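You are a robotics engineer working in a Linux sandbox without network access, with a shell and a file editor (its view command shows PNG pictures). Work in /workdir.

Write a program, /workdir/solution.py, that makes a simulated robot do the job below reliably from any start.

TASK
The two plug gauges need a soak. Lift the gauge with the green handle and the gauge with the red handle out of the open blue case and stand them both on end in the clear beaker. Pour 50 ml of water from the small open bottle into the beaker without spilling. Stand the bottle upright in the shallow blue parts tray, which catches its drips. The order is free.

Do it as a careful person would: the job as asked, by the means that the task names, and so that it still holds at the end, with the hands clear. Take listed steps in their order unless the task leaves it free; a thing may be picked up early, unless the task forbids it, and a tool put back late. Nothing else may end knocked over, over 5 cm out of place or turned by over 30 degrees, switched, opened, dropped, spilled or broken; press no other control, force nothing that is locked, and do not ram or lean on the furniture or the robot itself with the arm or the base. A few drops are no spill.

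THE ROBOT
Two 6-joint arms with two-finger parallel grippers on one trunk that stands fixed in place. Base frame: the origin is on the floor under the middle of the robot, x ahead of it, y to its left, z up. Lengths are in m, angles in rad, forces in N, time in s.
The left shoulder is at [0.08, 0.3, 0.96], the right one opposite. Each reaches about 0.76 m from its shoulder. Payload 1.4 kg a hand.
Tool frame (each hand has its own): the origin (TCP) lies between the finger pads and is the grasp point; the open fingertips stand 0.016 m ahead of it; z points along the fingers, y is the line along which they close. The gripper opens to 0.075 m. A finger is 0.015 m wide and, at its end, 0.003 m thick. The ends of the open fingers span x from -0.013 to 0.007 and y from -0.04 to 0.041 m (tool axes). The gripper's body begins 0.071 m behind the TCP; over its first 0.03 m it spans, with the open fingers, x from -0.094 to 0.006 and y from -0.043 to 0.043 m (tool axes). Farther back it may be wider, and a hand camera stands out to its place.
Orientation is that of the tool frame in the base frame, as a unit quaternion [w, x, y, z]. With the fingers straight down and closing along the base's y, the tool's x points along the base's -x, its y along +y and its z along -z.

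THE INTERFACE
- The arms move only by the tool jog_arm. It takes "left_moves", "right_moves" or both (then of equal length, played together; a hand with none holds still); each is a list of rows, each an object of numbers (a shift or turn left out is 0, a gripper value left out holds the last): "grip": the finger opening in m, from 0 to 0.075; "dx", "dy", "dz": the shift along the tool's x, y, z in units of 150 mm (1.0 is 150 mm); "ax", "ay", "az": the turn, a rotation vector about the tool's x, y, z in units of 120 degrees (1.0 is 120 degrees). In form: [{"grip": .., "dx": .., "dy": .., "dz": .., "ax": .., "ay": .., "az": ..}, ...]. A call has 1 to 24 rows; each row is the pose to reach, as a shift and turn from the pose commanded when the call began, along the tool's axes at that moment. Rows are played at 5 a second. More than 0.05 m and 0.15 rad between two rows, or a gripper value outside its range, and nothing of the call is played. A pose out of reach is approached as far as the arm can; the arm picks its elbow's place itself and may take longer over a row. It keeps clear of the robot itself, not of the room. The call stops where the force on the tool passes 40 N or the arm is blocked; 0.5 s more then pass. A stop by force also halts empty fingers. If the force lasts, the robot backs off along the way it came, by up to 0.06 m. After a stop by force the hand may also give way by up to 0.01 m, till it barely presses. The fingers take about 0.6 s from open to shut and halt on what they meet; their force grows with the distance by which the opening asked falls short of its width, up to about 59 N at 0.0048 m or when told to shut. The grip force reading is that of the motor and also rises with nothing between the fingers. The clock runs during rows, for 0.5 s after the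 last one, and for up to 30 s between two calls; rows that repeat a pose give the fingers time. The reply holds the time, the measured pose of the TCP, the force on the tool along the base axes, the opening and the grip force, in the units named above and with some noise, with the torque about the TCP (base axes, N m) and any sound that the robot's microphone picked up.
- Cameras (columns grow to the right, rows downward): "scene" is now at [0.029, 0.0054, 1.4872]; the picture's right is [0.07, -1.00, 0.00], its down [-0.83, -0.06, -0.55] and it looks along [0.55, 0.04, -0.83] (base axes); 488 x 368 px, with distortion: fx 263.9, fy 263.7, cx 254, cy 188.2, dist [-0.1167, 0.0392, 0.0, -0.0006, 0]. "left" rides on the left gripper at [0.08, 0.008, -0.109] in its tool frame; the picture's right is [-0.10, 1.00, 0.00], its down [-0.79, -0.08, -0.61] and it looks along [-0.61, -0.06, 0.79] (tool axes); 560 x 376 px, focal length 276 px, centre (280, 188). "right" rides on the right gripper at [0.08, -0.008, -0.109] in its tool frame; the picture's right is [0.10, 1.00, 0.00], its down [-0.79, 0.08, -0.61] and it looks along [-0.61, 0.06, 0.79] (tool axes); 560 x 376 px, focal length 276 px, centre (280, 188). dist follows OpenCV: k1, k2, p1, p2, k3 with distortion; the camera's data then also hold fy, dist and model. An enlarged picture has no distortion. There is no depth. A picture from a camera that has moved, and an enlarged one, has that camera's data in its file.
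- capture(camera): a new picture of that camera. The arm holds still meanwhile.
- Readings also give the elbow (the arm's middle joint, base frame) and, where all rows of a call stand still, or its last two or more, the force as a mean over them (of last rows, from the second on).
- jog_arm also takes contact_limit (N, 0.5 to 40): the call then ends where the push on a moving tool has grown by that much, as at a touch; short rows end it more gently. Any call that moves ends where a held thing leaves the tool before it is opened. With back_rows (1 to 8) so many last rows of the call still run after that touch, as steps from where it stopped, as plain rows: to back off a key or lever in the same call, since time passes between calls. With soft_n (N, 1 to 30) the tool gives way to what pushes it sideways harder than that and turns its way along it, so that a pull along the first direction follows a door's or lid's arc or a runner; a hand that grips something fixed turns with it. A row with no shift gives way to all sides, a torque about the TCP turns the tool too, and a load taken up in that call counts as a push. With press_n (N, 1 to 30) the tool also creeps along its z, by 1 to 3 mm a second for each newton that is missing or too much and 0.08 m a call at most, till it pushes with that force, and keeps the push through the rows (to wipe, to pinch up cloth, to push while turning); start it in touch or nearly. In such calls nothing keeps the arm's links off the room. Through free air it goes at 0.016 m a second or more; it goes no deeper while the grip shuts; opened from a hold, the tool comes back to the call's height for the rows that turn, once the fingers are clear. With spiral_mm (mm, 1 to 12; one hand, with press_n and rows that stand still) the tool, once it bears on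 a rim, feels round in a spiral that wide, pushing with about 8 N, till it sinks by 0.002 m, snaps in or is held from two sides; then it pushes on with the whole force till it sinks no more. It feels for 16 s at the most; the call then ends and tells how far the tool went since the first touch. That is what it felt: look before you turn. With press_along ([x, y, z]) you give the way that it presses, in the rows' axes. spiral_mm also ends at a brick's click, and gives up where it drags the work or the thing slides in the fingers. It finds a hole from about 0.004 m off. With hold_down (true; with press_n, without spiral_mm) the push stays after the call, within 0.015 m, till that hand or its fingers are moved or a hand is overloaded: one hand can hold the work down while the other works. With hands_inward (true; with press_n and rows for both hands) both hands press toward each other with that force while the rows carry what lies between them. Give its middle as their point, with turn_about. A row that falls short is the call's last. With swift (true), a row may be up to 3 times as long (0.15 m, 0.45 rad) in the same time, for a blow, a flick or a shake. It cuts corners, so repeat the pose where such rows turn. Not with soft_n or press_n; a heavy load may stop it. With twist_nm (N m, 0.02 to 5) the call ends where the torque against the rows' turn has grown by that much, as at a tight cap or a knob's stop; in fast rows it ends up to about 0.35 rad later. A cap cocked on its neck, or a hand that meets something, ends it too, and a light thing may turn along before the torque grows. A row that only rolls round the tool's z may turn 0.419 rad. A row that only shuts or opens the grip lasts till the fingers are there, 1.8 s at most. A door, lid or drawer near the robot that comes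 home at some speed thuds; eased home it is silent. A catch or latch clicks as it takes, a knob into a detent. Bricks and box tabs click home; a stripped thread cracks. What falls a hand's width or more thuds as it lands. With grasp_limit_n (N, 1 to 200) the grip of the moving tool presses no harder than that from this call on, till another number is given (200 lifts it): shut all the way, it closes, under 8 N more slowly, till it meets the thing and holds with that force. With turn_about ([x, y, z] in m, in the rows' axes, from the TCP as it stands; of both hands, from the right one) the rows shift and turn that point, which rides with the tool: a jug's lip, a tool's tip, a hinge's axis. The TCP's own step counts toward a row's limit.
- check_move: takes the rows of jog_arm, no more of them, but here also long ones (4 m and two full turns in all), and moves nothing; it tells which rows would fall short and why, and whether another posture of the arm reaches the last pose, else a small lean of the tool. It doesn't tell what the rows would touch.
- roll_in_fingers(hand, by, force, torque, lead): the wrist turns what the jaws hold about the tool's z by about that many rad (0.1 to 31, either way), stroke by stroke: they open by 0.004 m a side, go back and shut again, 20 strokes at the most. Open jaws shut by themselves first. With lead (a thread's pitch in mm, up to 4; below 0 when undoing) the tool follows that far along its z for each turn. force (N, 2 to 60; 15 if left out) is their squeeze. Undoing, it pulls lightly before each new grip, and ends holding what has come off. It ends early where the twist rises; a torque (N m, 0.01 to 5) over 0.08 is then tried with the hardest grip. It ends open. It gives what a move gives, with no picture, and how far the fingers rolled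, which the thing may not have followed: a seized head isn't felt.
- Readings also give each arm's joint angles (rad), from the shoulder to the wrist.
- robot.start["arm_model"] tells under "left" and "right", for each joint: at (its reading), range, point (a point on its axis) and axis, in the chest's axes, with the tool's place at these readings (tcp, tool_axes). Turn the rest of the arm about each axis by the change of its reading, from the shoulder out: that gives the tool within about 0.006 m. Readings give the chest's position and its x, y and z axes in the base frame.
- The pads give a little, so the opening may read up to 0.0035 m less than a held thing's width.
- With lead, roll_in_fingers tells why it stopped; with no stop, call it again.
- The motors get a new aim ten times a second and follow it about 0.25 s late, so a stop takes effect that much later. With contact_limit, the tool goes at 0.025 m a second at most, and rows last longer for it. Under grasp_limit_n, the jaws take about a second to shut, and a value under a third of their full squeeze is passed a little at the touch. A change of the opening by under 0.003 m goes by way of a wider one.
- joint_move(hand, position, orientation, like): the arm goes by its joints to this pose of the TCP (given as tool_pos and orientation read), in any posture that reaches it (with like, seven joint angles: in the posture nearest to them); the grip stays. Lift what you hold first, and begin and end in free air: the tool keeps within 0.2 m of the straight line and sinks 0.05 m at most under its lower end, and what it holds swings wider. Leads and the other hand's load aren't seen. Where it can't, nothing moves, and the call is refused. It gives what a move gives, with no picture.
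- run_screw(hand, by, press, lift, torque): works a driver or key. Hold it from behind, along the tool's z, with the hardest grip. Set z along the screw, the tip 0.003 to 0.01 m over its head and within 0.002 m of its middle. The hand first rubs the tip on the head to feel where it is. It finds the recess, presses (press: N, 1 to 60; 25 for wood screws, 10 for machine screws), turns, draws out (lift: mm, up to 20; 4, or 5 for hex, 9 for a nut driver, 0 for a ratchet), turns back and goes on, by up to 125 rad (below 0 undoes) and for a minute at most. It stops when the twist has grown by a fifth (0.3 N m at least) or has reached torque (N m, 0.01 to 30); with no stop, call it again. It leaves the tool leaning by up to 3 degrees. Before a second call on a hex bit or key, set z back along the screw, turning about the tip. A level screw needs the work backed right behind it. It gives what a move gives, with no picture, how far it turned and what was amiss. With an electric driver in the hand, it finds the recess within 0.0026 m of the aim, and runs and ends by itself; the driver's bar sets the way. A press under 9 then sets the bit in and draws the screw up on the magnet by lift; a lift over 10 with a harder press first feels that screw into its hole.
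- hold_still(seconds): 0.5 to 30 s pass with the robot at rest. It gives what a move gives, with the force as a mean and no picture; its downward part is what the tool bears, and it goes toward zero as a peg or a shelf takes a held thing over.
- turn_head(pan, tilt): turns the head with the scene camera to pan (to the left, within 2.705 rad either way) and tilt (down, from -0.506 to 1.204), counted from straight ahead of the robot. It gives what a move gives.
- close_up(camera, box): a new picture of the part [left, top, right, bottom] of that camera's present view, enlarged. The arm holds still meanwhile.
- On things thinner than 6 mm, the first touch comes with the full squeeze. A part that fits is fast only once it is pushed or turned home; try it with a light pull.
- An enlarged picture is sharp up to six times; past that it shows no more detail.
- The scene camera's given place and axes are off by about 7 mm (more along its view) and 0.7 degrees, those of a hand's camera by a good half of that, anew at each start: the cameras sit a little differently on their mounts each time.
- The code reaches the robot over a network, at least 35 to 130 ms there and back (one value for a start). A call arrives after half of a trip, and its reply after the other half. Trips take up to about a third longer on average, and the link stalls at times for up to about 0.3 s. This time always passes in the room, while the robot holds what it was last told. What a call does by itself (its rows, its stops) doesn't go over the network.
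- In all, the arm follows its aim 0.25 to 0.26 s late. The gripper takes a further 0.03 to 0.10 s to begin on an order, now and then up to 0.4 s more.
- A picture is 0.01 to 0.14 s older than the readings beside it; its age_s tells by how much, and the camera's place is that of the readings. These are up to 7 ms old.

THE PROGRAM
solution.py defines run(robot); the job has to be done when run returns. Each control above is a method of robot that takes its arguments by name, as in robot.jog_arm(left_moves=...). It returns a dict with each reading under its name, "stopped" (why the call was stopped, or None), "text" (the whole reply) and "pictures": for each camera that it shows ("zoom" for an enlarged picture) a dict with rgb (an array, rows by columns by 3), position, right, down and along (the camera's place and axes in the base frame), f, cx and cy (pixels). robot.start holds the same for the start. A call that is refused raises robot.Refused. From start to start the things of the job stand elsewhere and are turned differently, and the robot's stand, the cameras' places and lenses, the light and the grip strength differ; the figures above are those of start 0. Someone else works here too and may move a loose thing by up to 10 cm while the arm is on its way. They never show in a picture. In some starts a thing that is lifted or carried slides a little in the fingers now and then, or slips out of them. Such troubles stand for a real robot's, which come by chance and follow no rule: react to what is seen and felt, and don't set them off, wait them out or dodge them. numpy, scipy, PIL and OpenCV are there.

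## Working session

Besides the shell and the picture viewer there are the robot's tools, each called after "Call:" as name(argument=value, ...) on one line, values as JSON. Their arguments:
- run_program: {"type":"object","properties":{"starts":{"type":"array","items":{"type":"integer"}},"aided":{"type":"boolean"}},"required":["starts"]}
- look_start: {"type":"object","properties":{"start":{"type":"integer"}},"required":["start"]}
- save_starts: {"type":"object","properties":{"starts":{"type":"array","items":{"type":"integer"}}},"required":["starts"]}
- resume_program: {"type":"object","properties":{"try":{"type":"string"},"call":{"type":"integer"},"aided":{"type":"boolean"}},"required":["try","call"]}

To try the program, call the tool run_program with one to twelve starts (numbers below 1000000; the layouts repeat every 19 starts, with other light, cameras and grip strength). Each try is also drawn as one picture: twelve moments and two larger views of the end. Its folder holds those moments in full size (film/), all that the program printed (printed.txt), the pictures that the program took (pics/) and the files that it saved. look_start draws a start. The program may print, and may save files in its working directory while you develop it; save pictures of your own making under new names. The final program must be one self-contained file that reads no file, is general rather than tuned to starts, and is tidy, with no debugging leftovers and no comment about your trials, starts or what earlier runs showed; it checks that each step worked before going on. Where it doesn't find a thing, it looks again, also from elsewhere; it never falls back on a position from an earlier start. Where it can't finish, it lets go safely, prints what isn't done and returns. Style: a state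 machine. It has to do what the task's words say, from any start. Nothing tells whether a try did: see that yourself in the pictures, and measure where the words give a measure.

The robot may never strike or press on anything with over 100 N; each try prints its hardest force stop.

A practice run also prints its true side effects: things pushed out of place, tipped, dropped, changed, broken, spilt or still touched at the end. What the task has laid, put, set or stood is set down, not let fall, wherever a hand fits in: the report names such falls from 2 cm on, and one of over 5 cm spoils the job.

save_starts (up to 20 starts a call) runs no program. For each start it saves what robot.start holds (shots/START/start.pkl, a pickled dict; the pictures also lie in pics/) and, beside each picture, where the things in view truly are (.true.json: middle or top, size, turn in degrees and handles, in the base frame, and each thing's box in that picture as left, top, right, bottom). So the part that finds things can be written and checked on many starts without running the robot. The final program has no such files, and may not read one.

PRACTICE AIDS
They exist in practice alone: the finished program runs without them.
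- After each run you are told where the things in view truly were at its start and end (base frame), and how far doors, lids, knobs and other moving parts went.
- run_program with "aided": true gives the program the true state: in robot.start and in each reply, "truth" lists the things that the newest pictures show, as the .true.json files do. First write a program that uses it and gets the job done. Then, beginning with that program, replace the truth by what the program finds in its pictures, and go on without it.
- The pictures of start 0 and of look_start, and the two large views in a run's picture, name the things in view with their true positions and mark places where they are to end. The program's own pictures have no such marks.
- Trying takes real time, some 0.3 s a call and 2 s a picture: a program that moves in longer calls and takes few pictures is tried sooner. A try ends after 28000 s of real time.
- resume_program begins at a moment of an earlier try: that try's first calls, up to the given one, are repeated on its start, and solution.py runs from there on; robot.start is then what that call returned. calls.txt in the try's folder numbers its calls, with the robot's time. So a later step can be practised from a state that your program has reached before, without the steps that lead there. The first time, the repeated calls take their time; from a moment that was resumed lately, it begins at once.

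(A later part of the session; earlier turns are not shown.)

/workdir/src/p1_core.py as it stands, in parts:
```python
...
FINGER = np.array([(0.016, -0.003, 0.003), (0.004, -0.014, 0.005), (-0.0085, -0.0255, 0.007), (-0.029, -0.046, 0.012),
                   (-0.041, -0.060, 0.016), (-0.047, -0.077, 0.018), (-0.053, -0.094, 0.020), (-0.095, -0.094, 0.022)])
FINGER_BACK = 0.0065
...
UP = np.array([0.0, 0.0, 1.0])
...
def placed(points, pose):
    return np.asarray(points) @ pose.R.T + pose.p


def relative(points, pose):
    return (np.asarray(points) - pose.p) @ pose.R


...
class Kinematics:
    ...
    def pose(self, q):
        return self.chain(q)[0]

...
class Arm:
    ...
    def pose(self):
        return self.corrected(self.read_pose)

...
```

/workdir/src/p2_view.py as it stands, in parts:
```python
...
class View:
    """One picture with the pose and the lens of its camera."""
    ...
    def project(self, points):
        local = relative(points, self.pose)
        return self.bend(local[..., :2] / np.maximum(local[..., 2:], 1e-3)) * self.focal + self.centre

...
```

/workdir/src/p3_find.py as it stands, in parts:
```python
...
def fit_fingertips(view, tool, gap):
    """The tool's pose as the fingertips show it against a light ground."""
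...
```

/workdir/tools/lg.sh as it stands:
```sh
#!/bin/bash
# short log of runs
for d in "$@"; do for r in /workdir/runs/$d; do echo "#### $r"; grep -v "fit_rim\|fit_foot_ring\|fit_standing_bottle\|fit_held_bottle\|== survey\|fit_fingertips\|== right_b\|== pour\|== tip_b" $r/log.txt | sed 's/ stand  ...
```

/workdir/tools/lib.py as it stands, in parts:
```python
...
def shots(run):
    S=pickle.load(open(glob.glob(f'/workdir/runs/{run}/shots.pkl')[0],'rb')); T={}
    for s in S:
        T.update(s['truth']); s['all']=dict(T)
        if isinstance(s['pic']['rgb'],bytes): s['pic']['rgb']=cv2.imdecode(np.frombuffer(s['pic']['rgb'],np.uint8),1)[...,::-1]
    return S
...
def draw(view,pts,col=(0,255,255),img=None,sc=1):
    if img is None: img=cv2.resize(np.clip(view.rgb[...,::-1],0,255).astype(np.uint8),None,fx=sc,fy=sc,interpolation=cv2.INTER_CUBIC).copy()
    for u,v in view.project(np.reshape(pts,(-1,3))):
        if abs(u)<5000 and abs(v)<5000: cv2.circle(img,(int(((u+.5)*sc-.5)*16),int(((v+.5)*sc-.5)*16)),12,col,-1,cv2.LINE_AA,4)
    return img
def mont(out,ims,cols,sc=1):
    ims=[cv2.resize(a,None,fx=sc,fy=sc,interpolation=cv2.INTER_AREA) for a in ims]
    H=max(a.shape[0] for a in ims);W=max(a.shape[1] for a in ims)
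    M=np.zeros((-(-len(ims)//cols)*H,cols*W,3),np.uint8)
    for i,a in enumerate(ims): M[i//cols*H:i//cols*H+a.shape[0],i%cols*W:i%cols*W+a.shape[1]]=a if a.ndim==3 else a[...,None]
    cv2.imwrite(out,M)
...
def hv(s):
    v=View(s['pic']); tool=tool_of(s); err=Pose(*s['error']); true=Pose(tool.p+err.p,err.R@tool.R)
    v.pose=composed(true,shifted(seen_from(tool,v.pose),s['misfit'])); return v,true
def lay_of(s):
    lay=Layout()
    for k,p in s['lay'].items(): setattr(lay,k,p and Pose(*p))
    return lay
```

```bash
cd /workdir; cat src/dev.py src/x_gauges.py src/x_side.py; ls runs; ls runs/012_start2 runs/012_start2/film; W=190 tools/lg.sh 012_start2
```

```text
# ---- development only
import pickle, time, traceback, functools
np.set_printoptions(precision=4,suppress=True,linewidth=200)
SHOTS=[]; TR={}; LOG=open('log.txt','w'); JOB=[None]
mm=lambda v:np.round(np.array(v,float)*1000,1)
def note(*a): print(f'[{len(SHOTS)} {JOB[0].link.readings["t"]:.0f}s]',*a,file=LOG,flush=True)
_call=Link.call
def call(self,name,**k):
    r=_call(self,name,**k)
    for t in r.get('truth',[]): TR[t['name']]=t
    if name in('capture','close_up'):
        pic=dict(list(r['pictures'].values())[0]); pic['rgb']=cv2.imencode('.png',pic['rgb'][...,::-1])[1].tobytes()
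        j=JOB[0]; arm={'left':j.left,'right':j.right}.get(k['camera'])
        SHOTS.append(dict(tag=STATE[0],cam=k['camera'],zoom=name=='close_up',pic=pic,truth={t['name']:t for t in r.get('truth',[])},read={a:b for a,b in self.readings.items() if a not in('pictures','truth','text','arm_model')},
            misfit=arm and arm.camera.misfit.copy(),error=arm and tuple(arm.error),hb=j.held_bottle and tuple(j.held_bottle),hg=j.held_gauge and tuple(j.held_gauge),ml=j.ml,colour=j.colour,lay={a:b and tuple(b) for a,b in vars(j.layout).items()}))
    elif 'sound' in r['text'].lower() and name!='x':
        note('SOUND',[l for l in r['text'].split('\n') if 'sound' in l.lower()])
    return r
Link.call=call
STATE=['']
def wrap(owner,name,after):
    f=getattr(owner,name) if owner else globals()[name]
    @functools.wraps(f)
    def g(*a,**k):
        r=f(*a,**k)
        try:
            t=after(r,*a,**k)
            if t is not None: note(name,t)
        except Exception as e: note(name,'note failed',repr(e))
        return r
    setattr(owner,name,g) if owner else globals().__setitem__(name,g)
def state(name):
    f=getattr(Job,name)
    def g(self):
        STATE[0]=name; note('==',name,self.task)
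        try: return f(self)
        except Setback as e: note('SETBACK',e); raise
    setattr(Job,name,g)
for n in 'get_ready survey recover finish grip_bottle tip_bottle pour right_bottle stand_bottle sight_beaker seek_gauge grip_gauge lay_gauge stand_gauge'.split(): state(n)
def hp(R): return f"{heading_of(R[:,2]):.0f}/{-math.degrees(math.asin(R[2,2])):.0f}"
def tc(n): return np.array(TR[n]['centre']) if n in TR else np.full(3,np.nan)
def scene_off(): return np.r_[(JOB[0].layout.beaker.p-tc('sample beaker'))[:2],0]
def tr(n): t=TR.get(n); return t and f"true tilt {t['tilt']} z {t['foot_top_z']} at {mm(tc(n)-tc('sample beaker'))[:2]}"
wrap(None,'fit_fingertips',lambda r,v,tool,gap:f'{mm(relative(r.pose.p,tool))} {r.share:.2f}')
wrap(None,'fit_rim',lambda r,*a:f'{r.pose.p[:2]} {r.share:.2f}' if r.share<0.6 else None)
wrap(None,'fit_standing_bottle',lambda r,*a:f'{r.pose.p[:2]} {r.share:.2f}' if r.share<0.55 else None)
wrap(None,'fit_near_bottle',lambda r,v,g,w:f'{r and mm(placed(.07*UP,r)-placed(.07*UP,g))} {r and r.R[:,2]}')
wrap(None,'fit_held_bottle',lambda r,v,g:f'{mm((placed(.07*UP,r.pose)-placed(.07*UP,g))@JOB[0].left.pose.R)} {angle_between(r.pose.R[:,2],g.R[:,2]):.1f}deg {r.share:.2f} est-true {mm(placed(.07*UP,r.pose)-tc("small water bottle")-scene_off())} tilt {angle_between(r.pose.R[:,2],UP):.1f} {tr("small water bottle")}')
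wrap(None,'fit_near_beaker',lambda r,v,g:f'{r.share:.2f} el {90-angle_between(v.pose.p-g.p,g.R[:,2]):.0f}')
wrap(Arm,'learn_error',lambda r,a,*x:f'{a.side} {mm(a.error.p)} {np.degrees(turn_vector(a.error.R)).round(1)} scene off {mm(scene_off())}')
wrap(None,'fit_foot_ring',lambda r,v,g:f'{mm(r.pose.p-JOB[0].layout.beaker.p)[:2]} {r.share:.2f} ml before {JOB[0].ml:.1f}'+(f' tilt {angle_between(composed(JOB[0].left.pose,JOB[0].held_bottle).R[:,2],UP):.1f}' if JOB[0].held_bottle else ''))
wrap(None,'plan_pour',lambda r,*a:r and f'{r.toward} {r.skew} {mm(r.lifts)}')
wrap(None,'plan_bottle_grip',lambda r,*a:r and hp(r[2].R))
wrap(None,'plan_beaker_sight',lambda r,*a:r and hp(r.R))
wrap(None,'plan_gauge_stand',lambda r,a,lay,h,*x:f'{hp(r.down.R)} room {mm(r.room)} off {mm((r.down.p-lay.beaker.p)@turn_about(UP,heading_of(r.down.R[:,2])))} foot {mm(placed(GAUGE_FOOT,composed(r.down,h))-lay.beaker.p)} rest {resting_lean(lay.beaker,composed(r.down,h)):.0f}' if r and STATE[0]=='stand_gauge' else None)
wrap(None,'plan_slant',lambda r,*a:r)
wrap(None,'likeness',lambda r,*a:f'{r:.2f}' if r<0.75 else None)
wrap(None,'fit_lying_gauge',lambda r,v,c,g:f'{r.pose.p[:2]} {r.share:.2f} est-true {mm(r.pose.p-tc(c+" plug gauge"))}')
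wrap(None,'fit_near_gauge',lambda r,v,c,g,w:f'{r and mm(r.p-g.p)} {r and round(heading_of(r.R[:,0]),1)}')
wrap(None,'fit_held_gauge',lambda r,v,c,g:f'{mm((r.pose.p-g.p)@g.R)} {angle_between(r.pose.R[:,0],g.R[:,0]):.1f}deg {r.share:.2f} end {mm(relative(placed([-.027,0,0],r.pose),JOB[0].right.pose))} slant {math.degrees(math.asin(r.pose.R[:,0]@JOB[0].right.pose.R[:,2])):.0f} est-true {mm(placed([.013,0,0],r.pose)-tc(c+" plug gauge")-scene_off())} lean {angle_between(r.pose.R[:,0],-UP):.0f} {tr(c+" plug gauge")}')
wrap(None,'find_standing_gauge',lambda r,v,c,b,f:r and f'{c} foot {mm(placed(GAUGE_FOOT,r)-b.p)} top {mm(placed([-.027,0,0],r)-b.p)} lean {angle_between(r.R[:,0],-UP):.0f} est-true {mm(placed([.013,0,0],r)-tc(c+" plug gauge")-scene_off())} {tr(c+" plug gauge")}')
wrap(Arm,'lower_till_touch',lambda r,a,*x:f'{r} at {a.pose.p} pressing {mm(a.pose.p-a.goal.p)}')
wrap(Arm,'set_gap',lambda r,a,*x,**k:f'{a.side} {a.gap} short {mm(a.pose.p-a.goal.p)}')
wrap(Job,'inspect_beaker',lambda r,j:f'ml {j.ml:.1f} '+' '.join(f'{n} {p and p.p[:2].round(3)}' for n,p in vars(j.layout).items()))
def run(robot):
    j=JOB[0]=Job(robot)
    for t in robot.start.get('truth',[]): TR[t['name']]=t
    try:
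        DEV(j); j.run()
    except Exception: traceback.print_exc(file=LOG); print('CRASH'); 
    finally: pickle.dump(SHOTS,open('shots.pkl','wb')); LOG.flush()
def DEV(j): pass
def DEV(j):
    j.setbacks['pour']=j.setbacks['stand the bottle']=99
_sb=Job.stand_bottle
def stand_bottle(self):
    r=_sb(self)
    self.park(self.left); arm=self.right; arm.error=self.error_at_beaker; b=self.layout.beaker
    for sw in (-35,35):
        h=arm.bearing(b.p)+sw; R=pointing(h,38)
        pose=Pose(b.p+0.035*UP-0.17*level(h)-R@[.08,0,-.109],R)
        if self.layout.obstacles().clearance(placed(gripper_points(.021),pose))<0.004 or arm.ease(pose,shifted(pose,.1*UP))<0: note('no side',sw); continue
        arm.travel(shifted(pose,.1*UP),self.layout.obstacles()); arm.move(pose); arm.settle(); STATE[0]='side'
        arm.camera.look(); arm.camera.close_up(placed(np.r_[circle(.04),circle(.04,.06)],b)); arm.rise(1.08)
    return r
002_start0
003_start0
004_start0
005_start0
006_start2
007_start1
007_start3
007_start4
008_start0
009_start0
010_start0
011_start1
011_start2
011_start3
012_start2
012_start4
runs/012_start2:
calls.txt
film
film.png
log.txt
pics
printed.txt
shots.pkl
solution.py

runs/012_start2/film:
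00_0s.png
01_27s.png
02_65s.png
03_99s.png
04_142s.png
05_164s.png
06_251s.png
07_288s.png
08_350s.png
09_375s.png
10_417s.png
11_440s.png
#### /workdir/runs/012_start2
[0 0s] == get_ready look round
[6 15s] inspect_beaker ml 0.0 
[6 15s] == sight_beaker sight the beaker
[6 15s] plan_beaker_sight 37/50
[10 26s] fit_near_beaker 0.70 el 35
[10 26s] learn_error right [21.5  4.2 -8.3] [-1.7  0.6  0. ] scene off [-2.7 -5.1  0. ]
[10 32s] == grip_bottle pour
[10 32s] plan_bottle_grip -7/33
[12 36s] fit_near_bottle [25.4  2.4  7.3] [-0.0106 -0.0045  0.9999]
[13 39s] fit_near_bottle [ 7.1  6.6 16.4] [-0.0865 -0.0013  0.9962]
[14 42s] fit_near_bottle [ 1.2 -0.4 -1.6] [-0.0637 -0.0296  0.9975]
[14 46s] set_gap left 0.0469 short [0.9 0.  4.2]
[15 50s] plan_pour -110 45 [170.  132.2  94.4  76.6  48.7  39.5  34.9  51.3]
[19 59s] fit_near_beaker 0.88 el 56
[19 59s] learn_error left [ 0.1 -0.6 -5.7] [2.7 2.5 0. ] scene off [-2.7 -5.1  0. ]
[49 138s] inspect_beaker ml 50.2 
[49 138s] == stand_bottle bottle
[53 151s] lower_till_touch True at [0.4366 0.2361 0.9759] pressing [-1.5 -1.1  2.3]
[54 153s] set_gap left 0.0744 short [-1.2 -1.9  2.3]
[58 161s] inspect_beaker ml 50.0 
[58 161s] == seek_gauge red
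[60 161s] fit_lying_gauge [ 0.4904 -0.142 ] 0.93 est-true [-0.6  8.  -0. ]
[60 161s] plan_slant 34
[60 161s] == grip_gauge red
[62 175s] fit_near_gauge [  1.8 -13.4  15.5] -91.0
[63 179s] fit_near_gauge [ 0.6 -0.3 17.1] -90.8
[63 186s] lower_till_touch True at [ 0.4932 -0.1713  0.9006] pressing [0.6 1.4 4.1]
[63 188s] set_gap right 0.0138 short [-1.3  1.   4. ]
[64 190s] fit_held_gauge [ 8.5  0.  -3.1] 0.2deg 0.49 end [35.5  3.3  9. ] slant 0 est-true [6.3 9.7 1.4] lean 90 true tilt 30 z [0.916, 0.936] at [  17. -197.]
[64 190s] == lay_gauge red
[65 199s] fit_held_gauge [-2.  -0.  -0.3] 2.6deg 0.42 end [37.5  4.8  9. ] slant 0 est-true [-0.8 -2.9 -0.3] lean 92 true tilt 20 z [1.014, 1.032] at [ -26. -329.]
[66 209s] lower_till_touch True at [ 0.4455 -0.3219  0.8949] pressing [0.9 0.2 4.9]
[66 212s] set_gap right 0.0289 short [0.5 0.9 4.7]
[66 213s] == grip_gauge red
[67 222s] fit_near_gauge [ 9.2  4.9 29.7] 79.7
[68 224s] fit_near_gauge [ 0.5  2.3 30.5] 79.8
[68 231s] lower_till_touch True at [ 0.4444 -0.352   0.8979] pressing [ 0.3 -0.1  5.9]
[68 233s] set_gap right 0.0138 short [-0.   0.3  5.7]
[69 235s] fit_held_gauge [-1.9  0.   2.4] 0.3deg 0.50 end [-4.8  2.6  6.3] slant 34 est-true [6.7 3.4 5.1] lean 90 true tilt 30 z [0.904, 0.924] at [ -25. -328.]
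[69 235s] == stand_gauge red
[69 235s] plan_gauge_stand 82/44 room 3.8 off [ 8.   6.  86.7] foot [-7.8  3.1  7. ] rest 17
[70 248s] fit_held_gauge [ 9.6  0.  -0.9] 1.2deg 0.45 end [ 3.1  1.  11.7] slant 34 est-true [ 20.    7.5 -13.5] lean 2 true tilt 93 z [0.998, 1.079] at [-24.  -9.]
[70 248s] plan_gauge_stand 82/44 room 6.8 off [ 4.   6.  96.1] foot [-8.6 -2.5  7. ] rest 22
[71 253s] fit_held_gauge [-1.5 -0.  -0.5] 0.1deg 0.44 end [ 1.9  0.5 10.9] slant 34 est-true [ 19.5   5.9 -13.2] lean 2 true tilt 93 z [1.007, 1.088] at [-21.  -7.]
[73 263s] set_gap right 0.0205 short [ 4.7  4.6 11.2]
[77 273s] find_standing_gauge red foot [-16.1 -17.8   5. ] top [20.6 15.8 67.6] lean 38 est-true [ 3.2 -1.  -0.7] true tilt 58 z [0.881, 0.954] at [-1.  0.]
[77 273s] inspect_beaker ml 50.0 
[77 273s] == seek_gauge green
[79 273s] fit_lying_gauge [ 0.5422 -0.1422] 0.66 est-true [-1.8  7.8 -0. ]
[79 273s] plan_slant 34
[79 273s] == grip_gauge green
[81 292s] fit_near_gauge [ 4.  18.5 19.8] -90.4
[82 296s] fit_near_gauge [-0.1  0.3 19. ] -91.1
[82 300s] lower_till_touch True at [ 0.5433 -0.1264  0.9048] pressing [-0.5 -1.  -0.5]
[82 302s] set_gap right 0.0137 short [-0.8 -1.3 -0.1]
[83 303s] fit_held_gauge [ 5.4  0.  -3.7] 0.5deg 0.74 end [23.6  3.9  9.1] slant 0 est-true [ 6.9 11.4  5. ] lean 90 true tilt 29 z [0.91, 0.93] at [  68. -171.]
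[83 303s] == lay_gauge green
[84 312s] fit_held_gauge [-0.8  0.   0.9] 1.4deg 0.56 end [24.4  3.7  9.1] slant 0 est-true [ 0.1 -1.8  2.9] lean 92 true tilt 11 z [1.005, 1.024] at [ -46. -302.]
[85 319s] lower_till_touch True at [ 0.4198 -0.3039  0.8998] pressing [-3.2  0.1  0.7]
[85 322s] set_gap right 0.0294 short [-5.   0.4 -1.7]
[85 323s] == grip_gauge green
[86 334s] fit_near_gauge [10.8  4.6 29. ] 80.9
[87 336s] fit_near_gauge [-0.1  2.1 29.2] 81.0
[87 343s] lower_till_touch True at [ 0.4217 -0.3223  0.898 ] pressing [0.  0.2 3.1]
[87 345s] set_gap right 0.0135 short [-0.5  1.1  2.9]
[88 346s] fit_held_gauge [-3.2  0.   3.5] 0.9deg 0.50 end [-5.9  3.9  5.6] slant 34 est-true [7.4 4.3 4.7] lean 90 true tilt 30 z [0.908, 0.927] at [ -49. -304.]
[88 346s] == stand_gauge green
[88 346s] plan_gauge_stand 83/44 room 2.4 off [10.   6.  85.5] foot [-8.1  5.3  7. ] rest 15
[89 362s] fit_held_gauge [-1.5  0.   1.2] 0.2deg 0.54 end [-7.1  5.2  4.8] slant 34 est-true [17.4  7.2 -2. ] lean 2 true tilt 92 z [0.992, 1.072] at [-21.  -8.]
[91 365s] likeness 0.72
[91 368s] SETBACK the gauge did not go down into the beaker
[91 368s] == recover green
[95 375s] find_standing_gauge red foot [-16.1 -17.8   5. ] top [20.6 15.8 67.6] lean 38 est-true [ 3.2 -1.  -0.7] true tilt 58 z [0.881, 0.954] at [-1.  0.]
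[95 375s] inspect_beaker ml 50.0 
[95 375s] == stand_gauge green
[95 375s] plan_gauge_stand 84/44 room 2.7 off [12.  3. 84.] foot [-6.   7.2  7. ] rest 13
[96 389s] fit_held_gauge [-0.2 -0.   0.2] 0.1deg 0.56 end [-7.2  5.4  4.7] slant 34 est-true [19.3  4.8 -1.5] lean 3 true tilt 93 z [0.996, 1.077] at [-19.  -5.]
[98 397s] SETBACK the gauge did not go down into the beaker
[98 397s] == recover green
[102 404s] find_standing_gauge red foot [-16.1 -17.8   5. ] top [20.6 15.8 67.6] lean 38 est-true [ 3.2  0.  -0.7] true tilt 58 z [0.881, 0.954] at [-1. -1.]
[102 404s] inspect_beaker ml 50.0 
[102 404s] == stand_gauge green
[102 404s] plan_gauge_stand 84/44 room 2.7 off [12.   3.  83.9] foot [-6.1  7.2  7. ] rest 13
[103 416s] fit_held_gauge [ 0.2 -0.  -0.2] 0.1deg 0.55 end [-7.1  5.3  4.8] slant 34 est-true [17.3  7.  -2.2] lean 2 true tilt 93 z [0.994, 1.074] at [-18.  -8.]
[105 427s] set_gap right 0.0209 short [3.7 3.4 5.3]
[109 436s] find_standing_gauge red foot [-16.1 -17.8   5. ] top [24.   9.9 68.4] lean 38 est-true [ 2.9 -1.9 -0.3] true tilt 57 z [0.881, 0.954] at [ 1. -2.]
[109 436s] find_standing_gauge green foot [24.  0.  5.] top [ 6.7 25.1 79. ] lean 22 est-true [22.4  2.6  3. ] true tilt 53 z [0.882, 0.956] at [-7. 10.]
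[109 436s] inspect_beaker ml 50.0 
[109 436s] == finish look round
```

```bash
cd /workdir; grep -h "fit_fingertips\|learn_error\|fit_near_beaker" runs/012_start*/log.txt runs/011_start*/log.txt; W=190 tools/lg.sh 012_start4; cat runs/012_start4/printed.txt | tail -30
```

```text
[1 2s] fit_fingertips [ 5.5  1.8 -8.9] 0.73
[2 6s] fit_fingertips [-18.3  -2.1  23.5] 0.63
[10 26s] fit_near_beaker 0.70 el 35
[10 26s] learn_error right [21.5  4.2 -8.3] [-1.7  0.6  0. ] scene off [-2.7 -5.1  0. ]
[19 59s] fit_near_beaker 0.88 el 56
[19 59s] learn_error left [ 0.1 -0.6 -5.7] [2.7 2.5 0. ] scene off [-2.7 -5.1  0. ]
[1 2s] fit_fingertips [-5.   2.4 -0.6] 0.62
[2 6s] fit_fingertips [ -1.   -2.7 -10. ] 0.58
[1 2s] fit_fingertips [-7.  -0.4  4.6] 0.62
[2 6s] fit_fingertips [ -0.4   0.7 -12.7] 0.64
[12 24s] fit_near_beaker 0.78 el 36
[12 24s] learn_error right [-17.7   2.5  12.7] [ 4.4 -0.1  0. ] scene off [-12.4  -0.6   0. ]
[26 62s] fit_near_beaker 1.00 el 52
[26 62s] learn_error left [-16.2  -3.8   3.6] [-0.1 -0.5  0. ] scene off [-12.4  -0.6   0. ]
[52 116s] fit_near_beaker 1.00 el 49
[52 116s] learn_error left [-17.8  -0.9   6.5] [ 0.2 -1.1 -0. ] scene off [-12.5  -0.6   0. ]
[1 2s] fit_fingertips [ 5.5  1.7 -9.3] 0.61
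[2 6s] fit_fingertips [-3.9  0.9 -1.5] 0.61
[12 27s] fit_near_beaker 0.29 el 36
[12 27s] learn_error right [-48.7  27.2 -11.9] [-3.5  2.3  0. ] scene off [-88.7   8.    0. ]
[22 50s] fit_near_beaker 0.95 el 36
[22 50s] learn_error right [-5.3 -6.7  0.1] [-1.7 -0.1  0. ] scene off [-4.2 -4.8  0. ]
[35 92s] fit_near_beaker 0.93 el 41
[35 92s] learn_error left [  1.4   0.3 -17.5] [0.7 5.3 0. ] scene off [-4.2 -4.8  0. ]
[51 143s] fit_near_beaker 0.93 el 41
[51 143s] learn_error left [ -0.1  -4.9 -19.2] [0.7 5.2 0. ] scene off [-4.6 -6.6  0. ]
[65 192s] fit_near_beaker 0.92 el 49
[65 192s] learn_error left [-1.8  4.3 -7.4] [1.8 3.8 0.1] scene off [-4.1 -2.9  0. ]
[89 248s] fit_near_beaker 0.84 el 49
[89 248s] learn_error left [-3.7  1.4 -6.6] [2.1 3.7 0.1] scene off [-4.1 -2.9  0. ]
[107 294s] fit_near_beaker 0.92 el 47
[107 294s] learn_error left [-3.2  2.9 -6.9] [1.8 3.8 0.1] scene off [-4.1 -2.9  0. ]
[1 1s] fit_fingertips [-5.4 -3.6 -6.2] 0.62
[2 5s] fit_fingertips [-4.9 -1.5 -0.2] 0.61
[12 23s] fit_near_beaker 0.78 el 36
[12 23s] learn_error right [-5.4 -0.9  1.5] [-0.1  1.2  0. ] scene off [-3.4  1.5  0. ]
[26 61s] fit_near_beaker 1.00 el 51
[26 61s] learn_error left [-6.3 -1.   1.4] [0.3 0.1 0. ] scene off [-3.4  1.5  0. ]
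#### /workdir/runs/012_start4
[0 0s] == get_ready look round
[6 15s] inspect_beaker ml 0.0 
[6 15s] == sight_beaker sight the beaker
[6 15s] plan_beaker_sight 32/50
[6 15s] SETBACK a pose is out of the right arm's reach
[6 15s] == recover sight the beaker
[10 19s] inspect_beaker ml 0.0 
[10 19s] == sight_beaker sight the beaker
[10 19s] plan_beaker_sight 32/50
[10 19s] SETBACK a pose is out of the right arm's reach
[10 19s] == recover sight the beaker
[14 23s] inspect_beaker ml 0.0 
[14 23s] == sight_beaker sight the beaker
[14 23s] plan_beaker_sight 32/50
[14 23s] SETBACK a pose is out of the right arm's reach
[14 23s] == recover sight the beaker
[18 27s] inspect_beaker ml 0.0 
[18 27s] == grip_bottle pour
[18 27s] SETBACK no way to the bottle is clear
[18 27s] == recover pour
[22 32s] inspect_beaker ml 0.0 
[22 32s] == grip_bottle pour
[22 32s] SETBACK no way to the bottle is clear
[22 32s] == recover pour
[26 36s] inspect_beaker ml 0.0 
[26 36s] == grip_bottle pour
[26 36s] SETBACK no way to the bottle is clear
[26 36s] == recover pour
[30 40s] inspect_beaker ml 0.0 
[30 40s] == grip_bottle pour
[30 40s] SETBACK no way to the bottle is clear
[30 40s] == recover pour
[34 44s] inspect_beaker ml 0.0 
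[34 44s] == grip_bottle pour
[34 44s] SETBACK no way to the bottle is clear
[34 44s] == recover pour
[38 48s] inspect_beaker ml 0.0 
[38 48s] == grip_bottle pour
[38 48s] SETBACK no way to the bottle is clear
[38 48s] == recover pour
[42 52s] inspect_beaker ml 0.0 
[42 52s] == grip_bottle bottle
[42 52s] SETBACK no way to the bottle is clear
[42 52s] == recover bottle
[46 55s] inspect_beaker ml 0.0 
[46 55s] == grip_bottle bottle
[46 55s] SETBACK no way to the bottle is clear
[46 55s] == recover bottle
[50 59s] inspect_beaker ml 0.0 
[50 59s] == grip_bottle bottle
[50 59s] SETBACK no way to the bottle is clear
[50 59s] == recover bottle
[54 63s] inspect_beaker ml 0.0 
[54 63s] == grip_bottle bottle
[54 63s] SETBACK no way to the bottle is clear
[54 63s] == recover bottle
[58 67s] inspect_beaker ml 0.0 
[58 67s] == grip_bottle bottle
[58 67s] SETBACK no way to the bottle is clear
[58 67s] == recover bottle
[62 72s] inspect_beaker ml 0.0 
[62 72s] == grip_bottle bottle
[62 72s] SETBACK no way to the bottle is clear
[62 72s] == recover bottle
[66 76s] inspect_beaker ml 0.0 
[66 76s] == seek_gauge red
[68 76s] fit_lying_gauge [ 0.5425 -0.1683] 0.86 est-true [ 1.5 31.7 -0. ]
[68 76s] plan_slant 28
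[68 76s] == grip_gauge red
[70 91s] fit_near_gauge [ -1.4 -18.3  -8.9] -86.9
[71 94s] fit_near_gauge [-0.1 -0.4 -3.3] -86.5
[71 102s] lower_till_touch True at [ 0.541  -0.2029  0.9019] pressing [1.2 1.2 8.5]
[71 103s] set_gap right 0.0134 short [1.6 1.7 8.5]
[72 105s] fit_held_gauge [-0.7 -0.  -0.2] 0.7deg 0.64 end [44.7 -0.1  9.1] slant 0 est-true [ -2.1 -15.4   3.5] lean 90 true tilt 30 z [0.921, 0.94] at [ -66. -229.]
[72 105s] == lay_gauge red
[73 114s] fit_held_gauge [-2.2  0.   1.4] 1.5deg 0.55 end [46.9 -0.9  9.1] slant 0 est-true [  4.5 -19.6   4. ] lean 92 true tilt 12 z [1.008, 1.03] at [-133. -346.]
[74 123s] lower_till_touch True at [ 0.4852 -0.3113  0.8994] pressing [1.9 1.3 9.3]
[74 125s] set_gap right 0.0294 short [2.  1.4 6.7]
[74 127s] == grip_gauge red
[75 135s] fit_near_gauge [-5.6  4.8  1.3] 79.5
[76 138s] fit_near_gauge [0.4 2.1 1.3] 79.9
[76 147s] lower_till_touch True at [ 0.475  -0.3509  0.8961] pressing [ 1.7 -1.   9.6]
[76 148s] set_gap right 0.0139 short [3.5 0.6 9.7]
[77 150s] fit_held_gauge [ 1.9 -0.   0.3] 0.1deg 0.88 end [-2.5  0.2  8.4] slant 28 est-true [ -4.8 -10.4   2.5] lean 91 true tilt 28 z [0.911, 0.93] at [-123. -344.]
[77 150s] == stand_gauge red
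[77 150s] plan_gauge_stand 47/38 room 3.6 off [ 8.  6. 89.] foot [-3.2  6.   7. ] rest 17
[78 162s] fit_held_gauge [-1.8  0.  -0.5] 0.0deg 0.54 end [-4.  -0.3  7.5] slant 28 est-true [  0.9 -17.4   3.3] lean 3 true tilt 91 z [0.999, 1.08] at [-2. 16.]
[79 162s] SETBACK a pose is out of the right arm's reach
[79 162s] == recover red
[83 169s] inspect_beaker ml 0.0 
[83 169s] == stand_gauge red
[83 169s] plan_gauge_stand 47/38 room 3.2 off [ 8.   6.  87.2] foot [-2.6  5.8  7. ] rest 17
[84 179s] fit_held_gauge [ 0.6  0.  -0.1] 0.5deg 0.60 end [-3.5 -0.2  7.8] slant 28 est-true [  1.4 -17.4   2.7] lean 2 true tilt 91 z [0.989, 1.07] at [-1. 16.]
[85 179s] SETBACK a pose is out of the right arm's reach
[85 179s] == recover red
[89 185s] inspect_beaker ml 0.0 
[89 185s] == stand_gauge red
[89 185s] plan_gauge_stand 47/38 room 3.6 off [ 8.   6.  87.9] foot [-2.3  5.4  7. ] rest 17
[90 194s] fit_held_gauge [-1.7 -0.  -0.4] 0.1deg 0.53 end [-4.9 -0.5  7. ] slant 28 est-true [  0.5 -17.8   3.1] lean 2 true tilt 91 z [0.99, 1.071] at [-2. 17.]
[92 199s] likeness -0.27
[92 199s] SETBACK the beaker has been moved
[92 199s] == recover red
[121 230s] SETBACK not found: beaker
[121 230s] == recover look round
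[150 257s] SETBACK not found: beaker
[150 257s] == recover look round
[179 283s] SETBACK not found: beaker
[179 283s] == recover look round
[208 312s] SETBACK not found: beaker
[208 312s] == recover look round
[237 337s] SETBACK not found: beaker
[237 337s] == recover look round
[266 364s] SETBACK not found: beaker
[266 364s] == finish look round
[266 364s] == lay_gauge let go
[267 370s] fit_held_gauge [2.6 0.  1.7] 0.4deg 0.82 end [-2.6  0.9  8.3] slant 28 est-true [ -16.  -140.8    2.3] lean 90 true tilt 19 z [1.004, 1.023] at [-128. -216.]
[268 376s] lower_till_touch True at [ 0.4562 -0.3555  0.8971] pressing [-0.   0.2 -1.4]
[268 378s] set_gap right 0.0287 short [ 0.3 -0.2 -2.4]
Setback in 'sight the beaker': a pose is out of the right arm's reach
Setback in 'sight the beaker': a pose is out of the right arm's reach
Setback in 'sight the beaker': a pose is out of the right arm's reach
Setback in 'pour': no way to the bottle is clear
Setback in 'pour': no way to the bottle is clear
Setback in 'pour': no way to the bottle is clear
Setback in 'pour': no way to the bottle is clear
Setback in 'pour': no way to the bottle is clear
Setback in 'pour': no way to the bottle is clear
Setback in 'stand the bottle': no way to the bottle is clear
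Setback in 'stand the bottle': no way to the bottle is clear
Setback in 'stand the bottle': no way to the bottle is clear
Setback in 'stand the bottle': no way to the bottle is clear
Setback in 'stand the bottle': no way to the bottle is clear
Setback in 'stand the bottle': no way to the bottle is clear
Setback in 'stand the red gauge': a pose is out of the right arm's reach
Setback in 'stand the red gauge': a pose is out of the right arm's reach
Setback in 'stand the red gauge': the beaker has been moved
Setback in 'look round': not found: beaker
Setback in 'look round': not found: beaker
Setback in 'look round': not found: beaker
Setback in 'look round': not found: beaker
Setback in 'look round': not found: beaker
Setback in 'look round': not found: beaker
0 ml are in the beaker. Not done: pour, stand the bottle, stand the red gauge, stand the green gauge.
```

View /workdir/runs/012_start2/film.png

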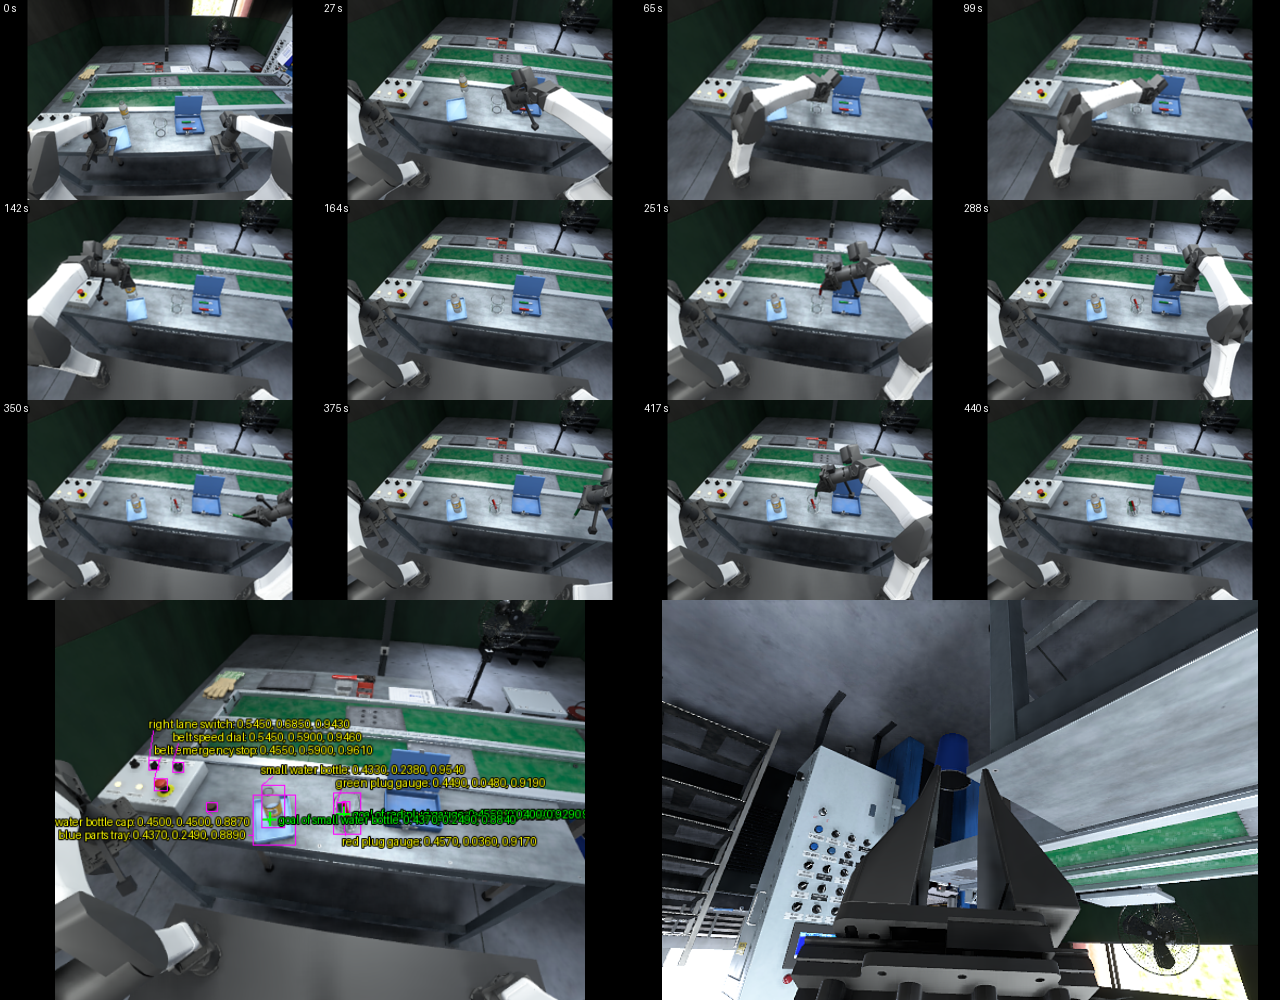

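```bash
cd /workdir; cat > /tmp/t30.py <<'E'
exec(open('/workdir/tools/lib.py').read())
ims=[]
for run in ['012_start2','011_start2','012_start4','011_start1']:
    S=shots(run)
    for s in S[:2]:
        v,tool=hv(s); gap=s['read'][s['cam']+'_finger_gap']
        fit=fit_fingertips(v,tool,gap)
        tips=np.array([(x, side*(gap/2+y), z) for side in(-1,1) for z,edge,thick in FINGER[:4] for x in (edge,FINGER_BACK) for y in (0,thick)])
        im=draw(v,placed(tips,fit.pose),sc=2); im=draw(v,placed(tips,tool),(0,0,255),im,sc=2)
        ims.append(im[150:650,260:860]); print(run,s['cam'],relative(fit.pose.p,tool),fit.share,gap)
mont('view/a.png',ims,4,.8)
E
python /tmp/t30.py
```

```text
012_start2 left [ 0.0055  0.0018 -0.0089] 0.7307692307692307 0.0499
012_start2 right [-0.0183 -0.0021  0.0235] 0.6274509803921569 0.05
011_start2 left [ 0.0054  0.0017 -0.0092] 0.7019230769230769 0.0499
011_start2 right [-0.0039  0.0009 -0.0015] 0.6057692307692307 0.05
012_start4 left [-0.005   0.0024 -0.0006] 0.6190476190476191 0.0499
012_start4 right [-0.001  -0.0027 -0.01  ] 0.580952380952381 0.0502
011_start1 left [-0.0069 -0.0004  0.0046] 0.6057692307692307 0.0501
011_start1 right [-0.0008  0.0008 -0.0126] 0.6285714285714286 0.0496
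```

View /workdir/view/a.png

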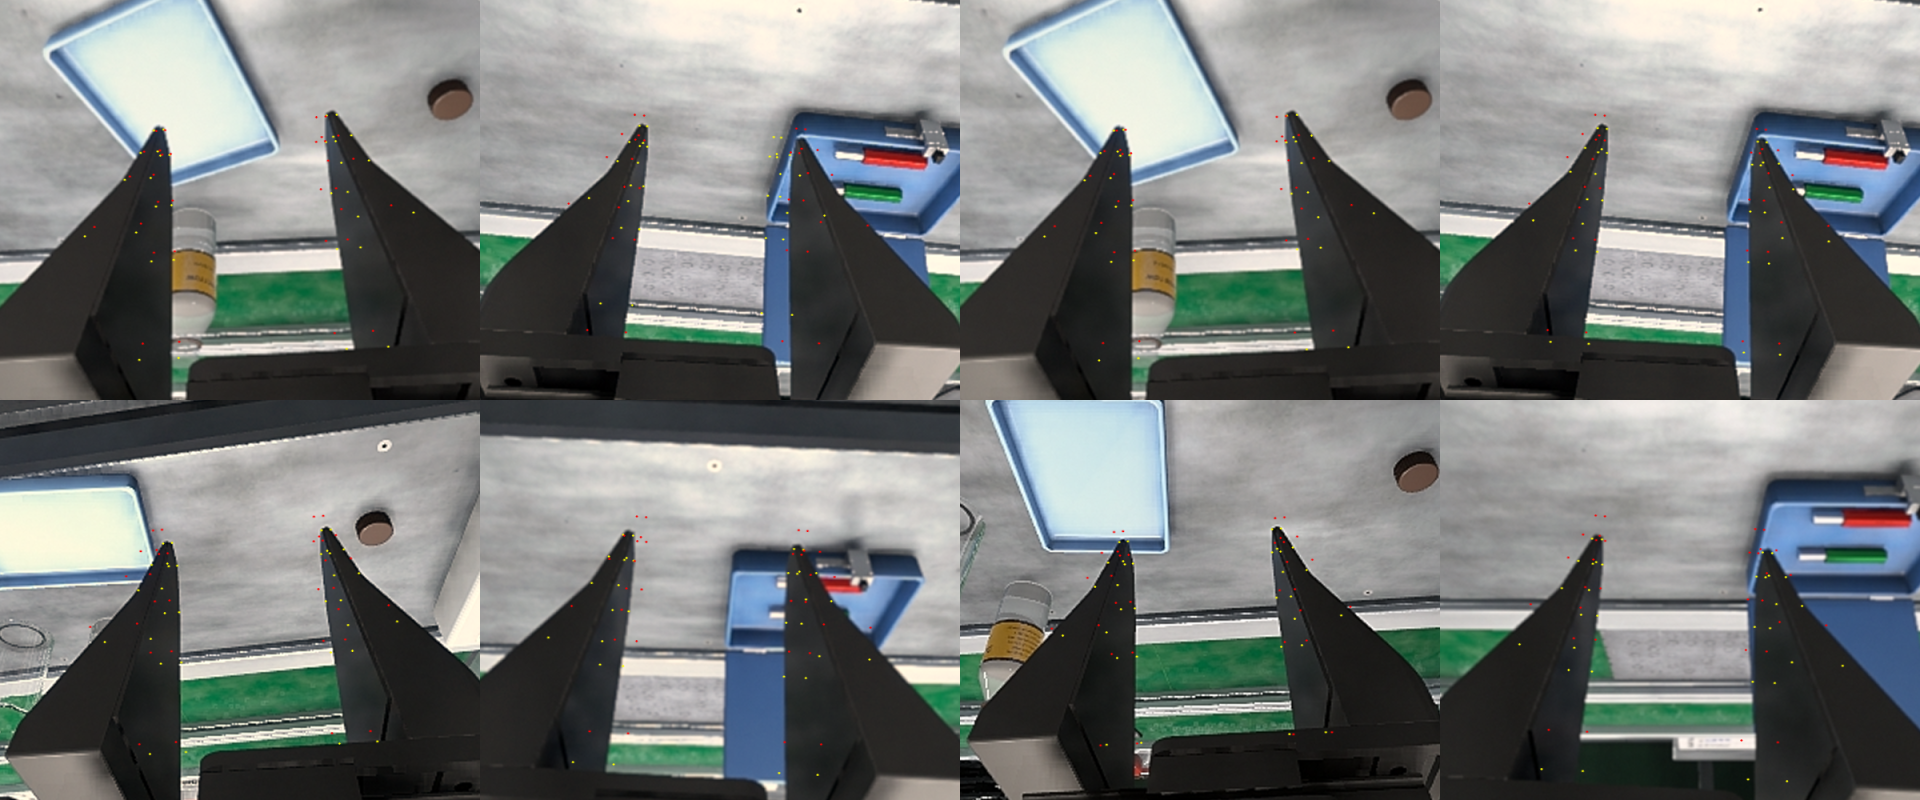

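```bash
cd /workdir; cat > /tmp/t31.py <<'E'
exec(open('/workdir/tools/lib.py').read())
ims=[]
for run in ['012_start2','011_start1','011_start3','012_start4']:
    S=shots(run); idx=[i for i,s in enumerate(S) if s['tag']=='stand_gauge']; print(run,[(i,S[i]['cam']) for i in idx])
    k=[i for i in idx if S[i]['cam']=='right'][0]
    ims.append(S[k]['pic']['rgb'][...,::-1])
    for k in [i for i in idx if S[i]['cam']=='scene'][:2]:
        v=View(S[k]['pic']); u,w=v.project(lay_of(S[k]).beaker.p+.1*UP).astype(int)
        ims.append(cv2.resize(S[k]['pic']['rgb'][max(w-47,0):w+47,u-70:u+70,::-1],None,fx=4,fy=4,interpolation=cv2.INTER_CUBIC))
mont('view/a.png',ims,3,1)
E
python /tmp/t31.py
```

```text
012_start2 [(69, 'right'), (70, 'right'), (71, 'scene'), (72, 'scene'), (88, 'right'), (89, 'scene'), (90, 'scene'), (95, 'right'), (96, 'scene'), (97, 'scene'), (102, 'right'), (103, 'scene'), (104, 'scene')]
011_start1 [(135, 'scene'), (136, 'scene'), (137, 'scene'), (138, 'right'), (139, 'right')]
011_start3 [(138, 'scene'), (139, 'scene'), (140, 'scene'), (141, 'right')]
012_start4 [(77, 'right'), (78, 'scene'), (83, 'right'), (84, 'scene'), (89, 'right'), (90, 'scene'), (91, 'scene')]
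```

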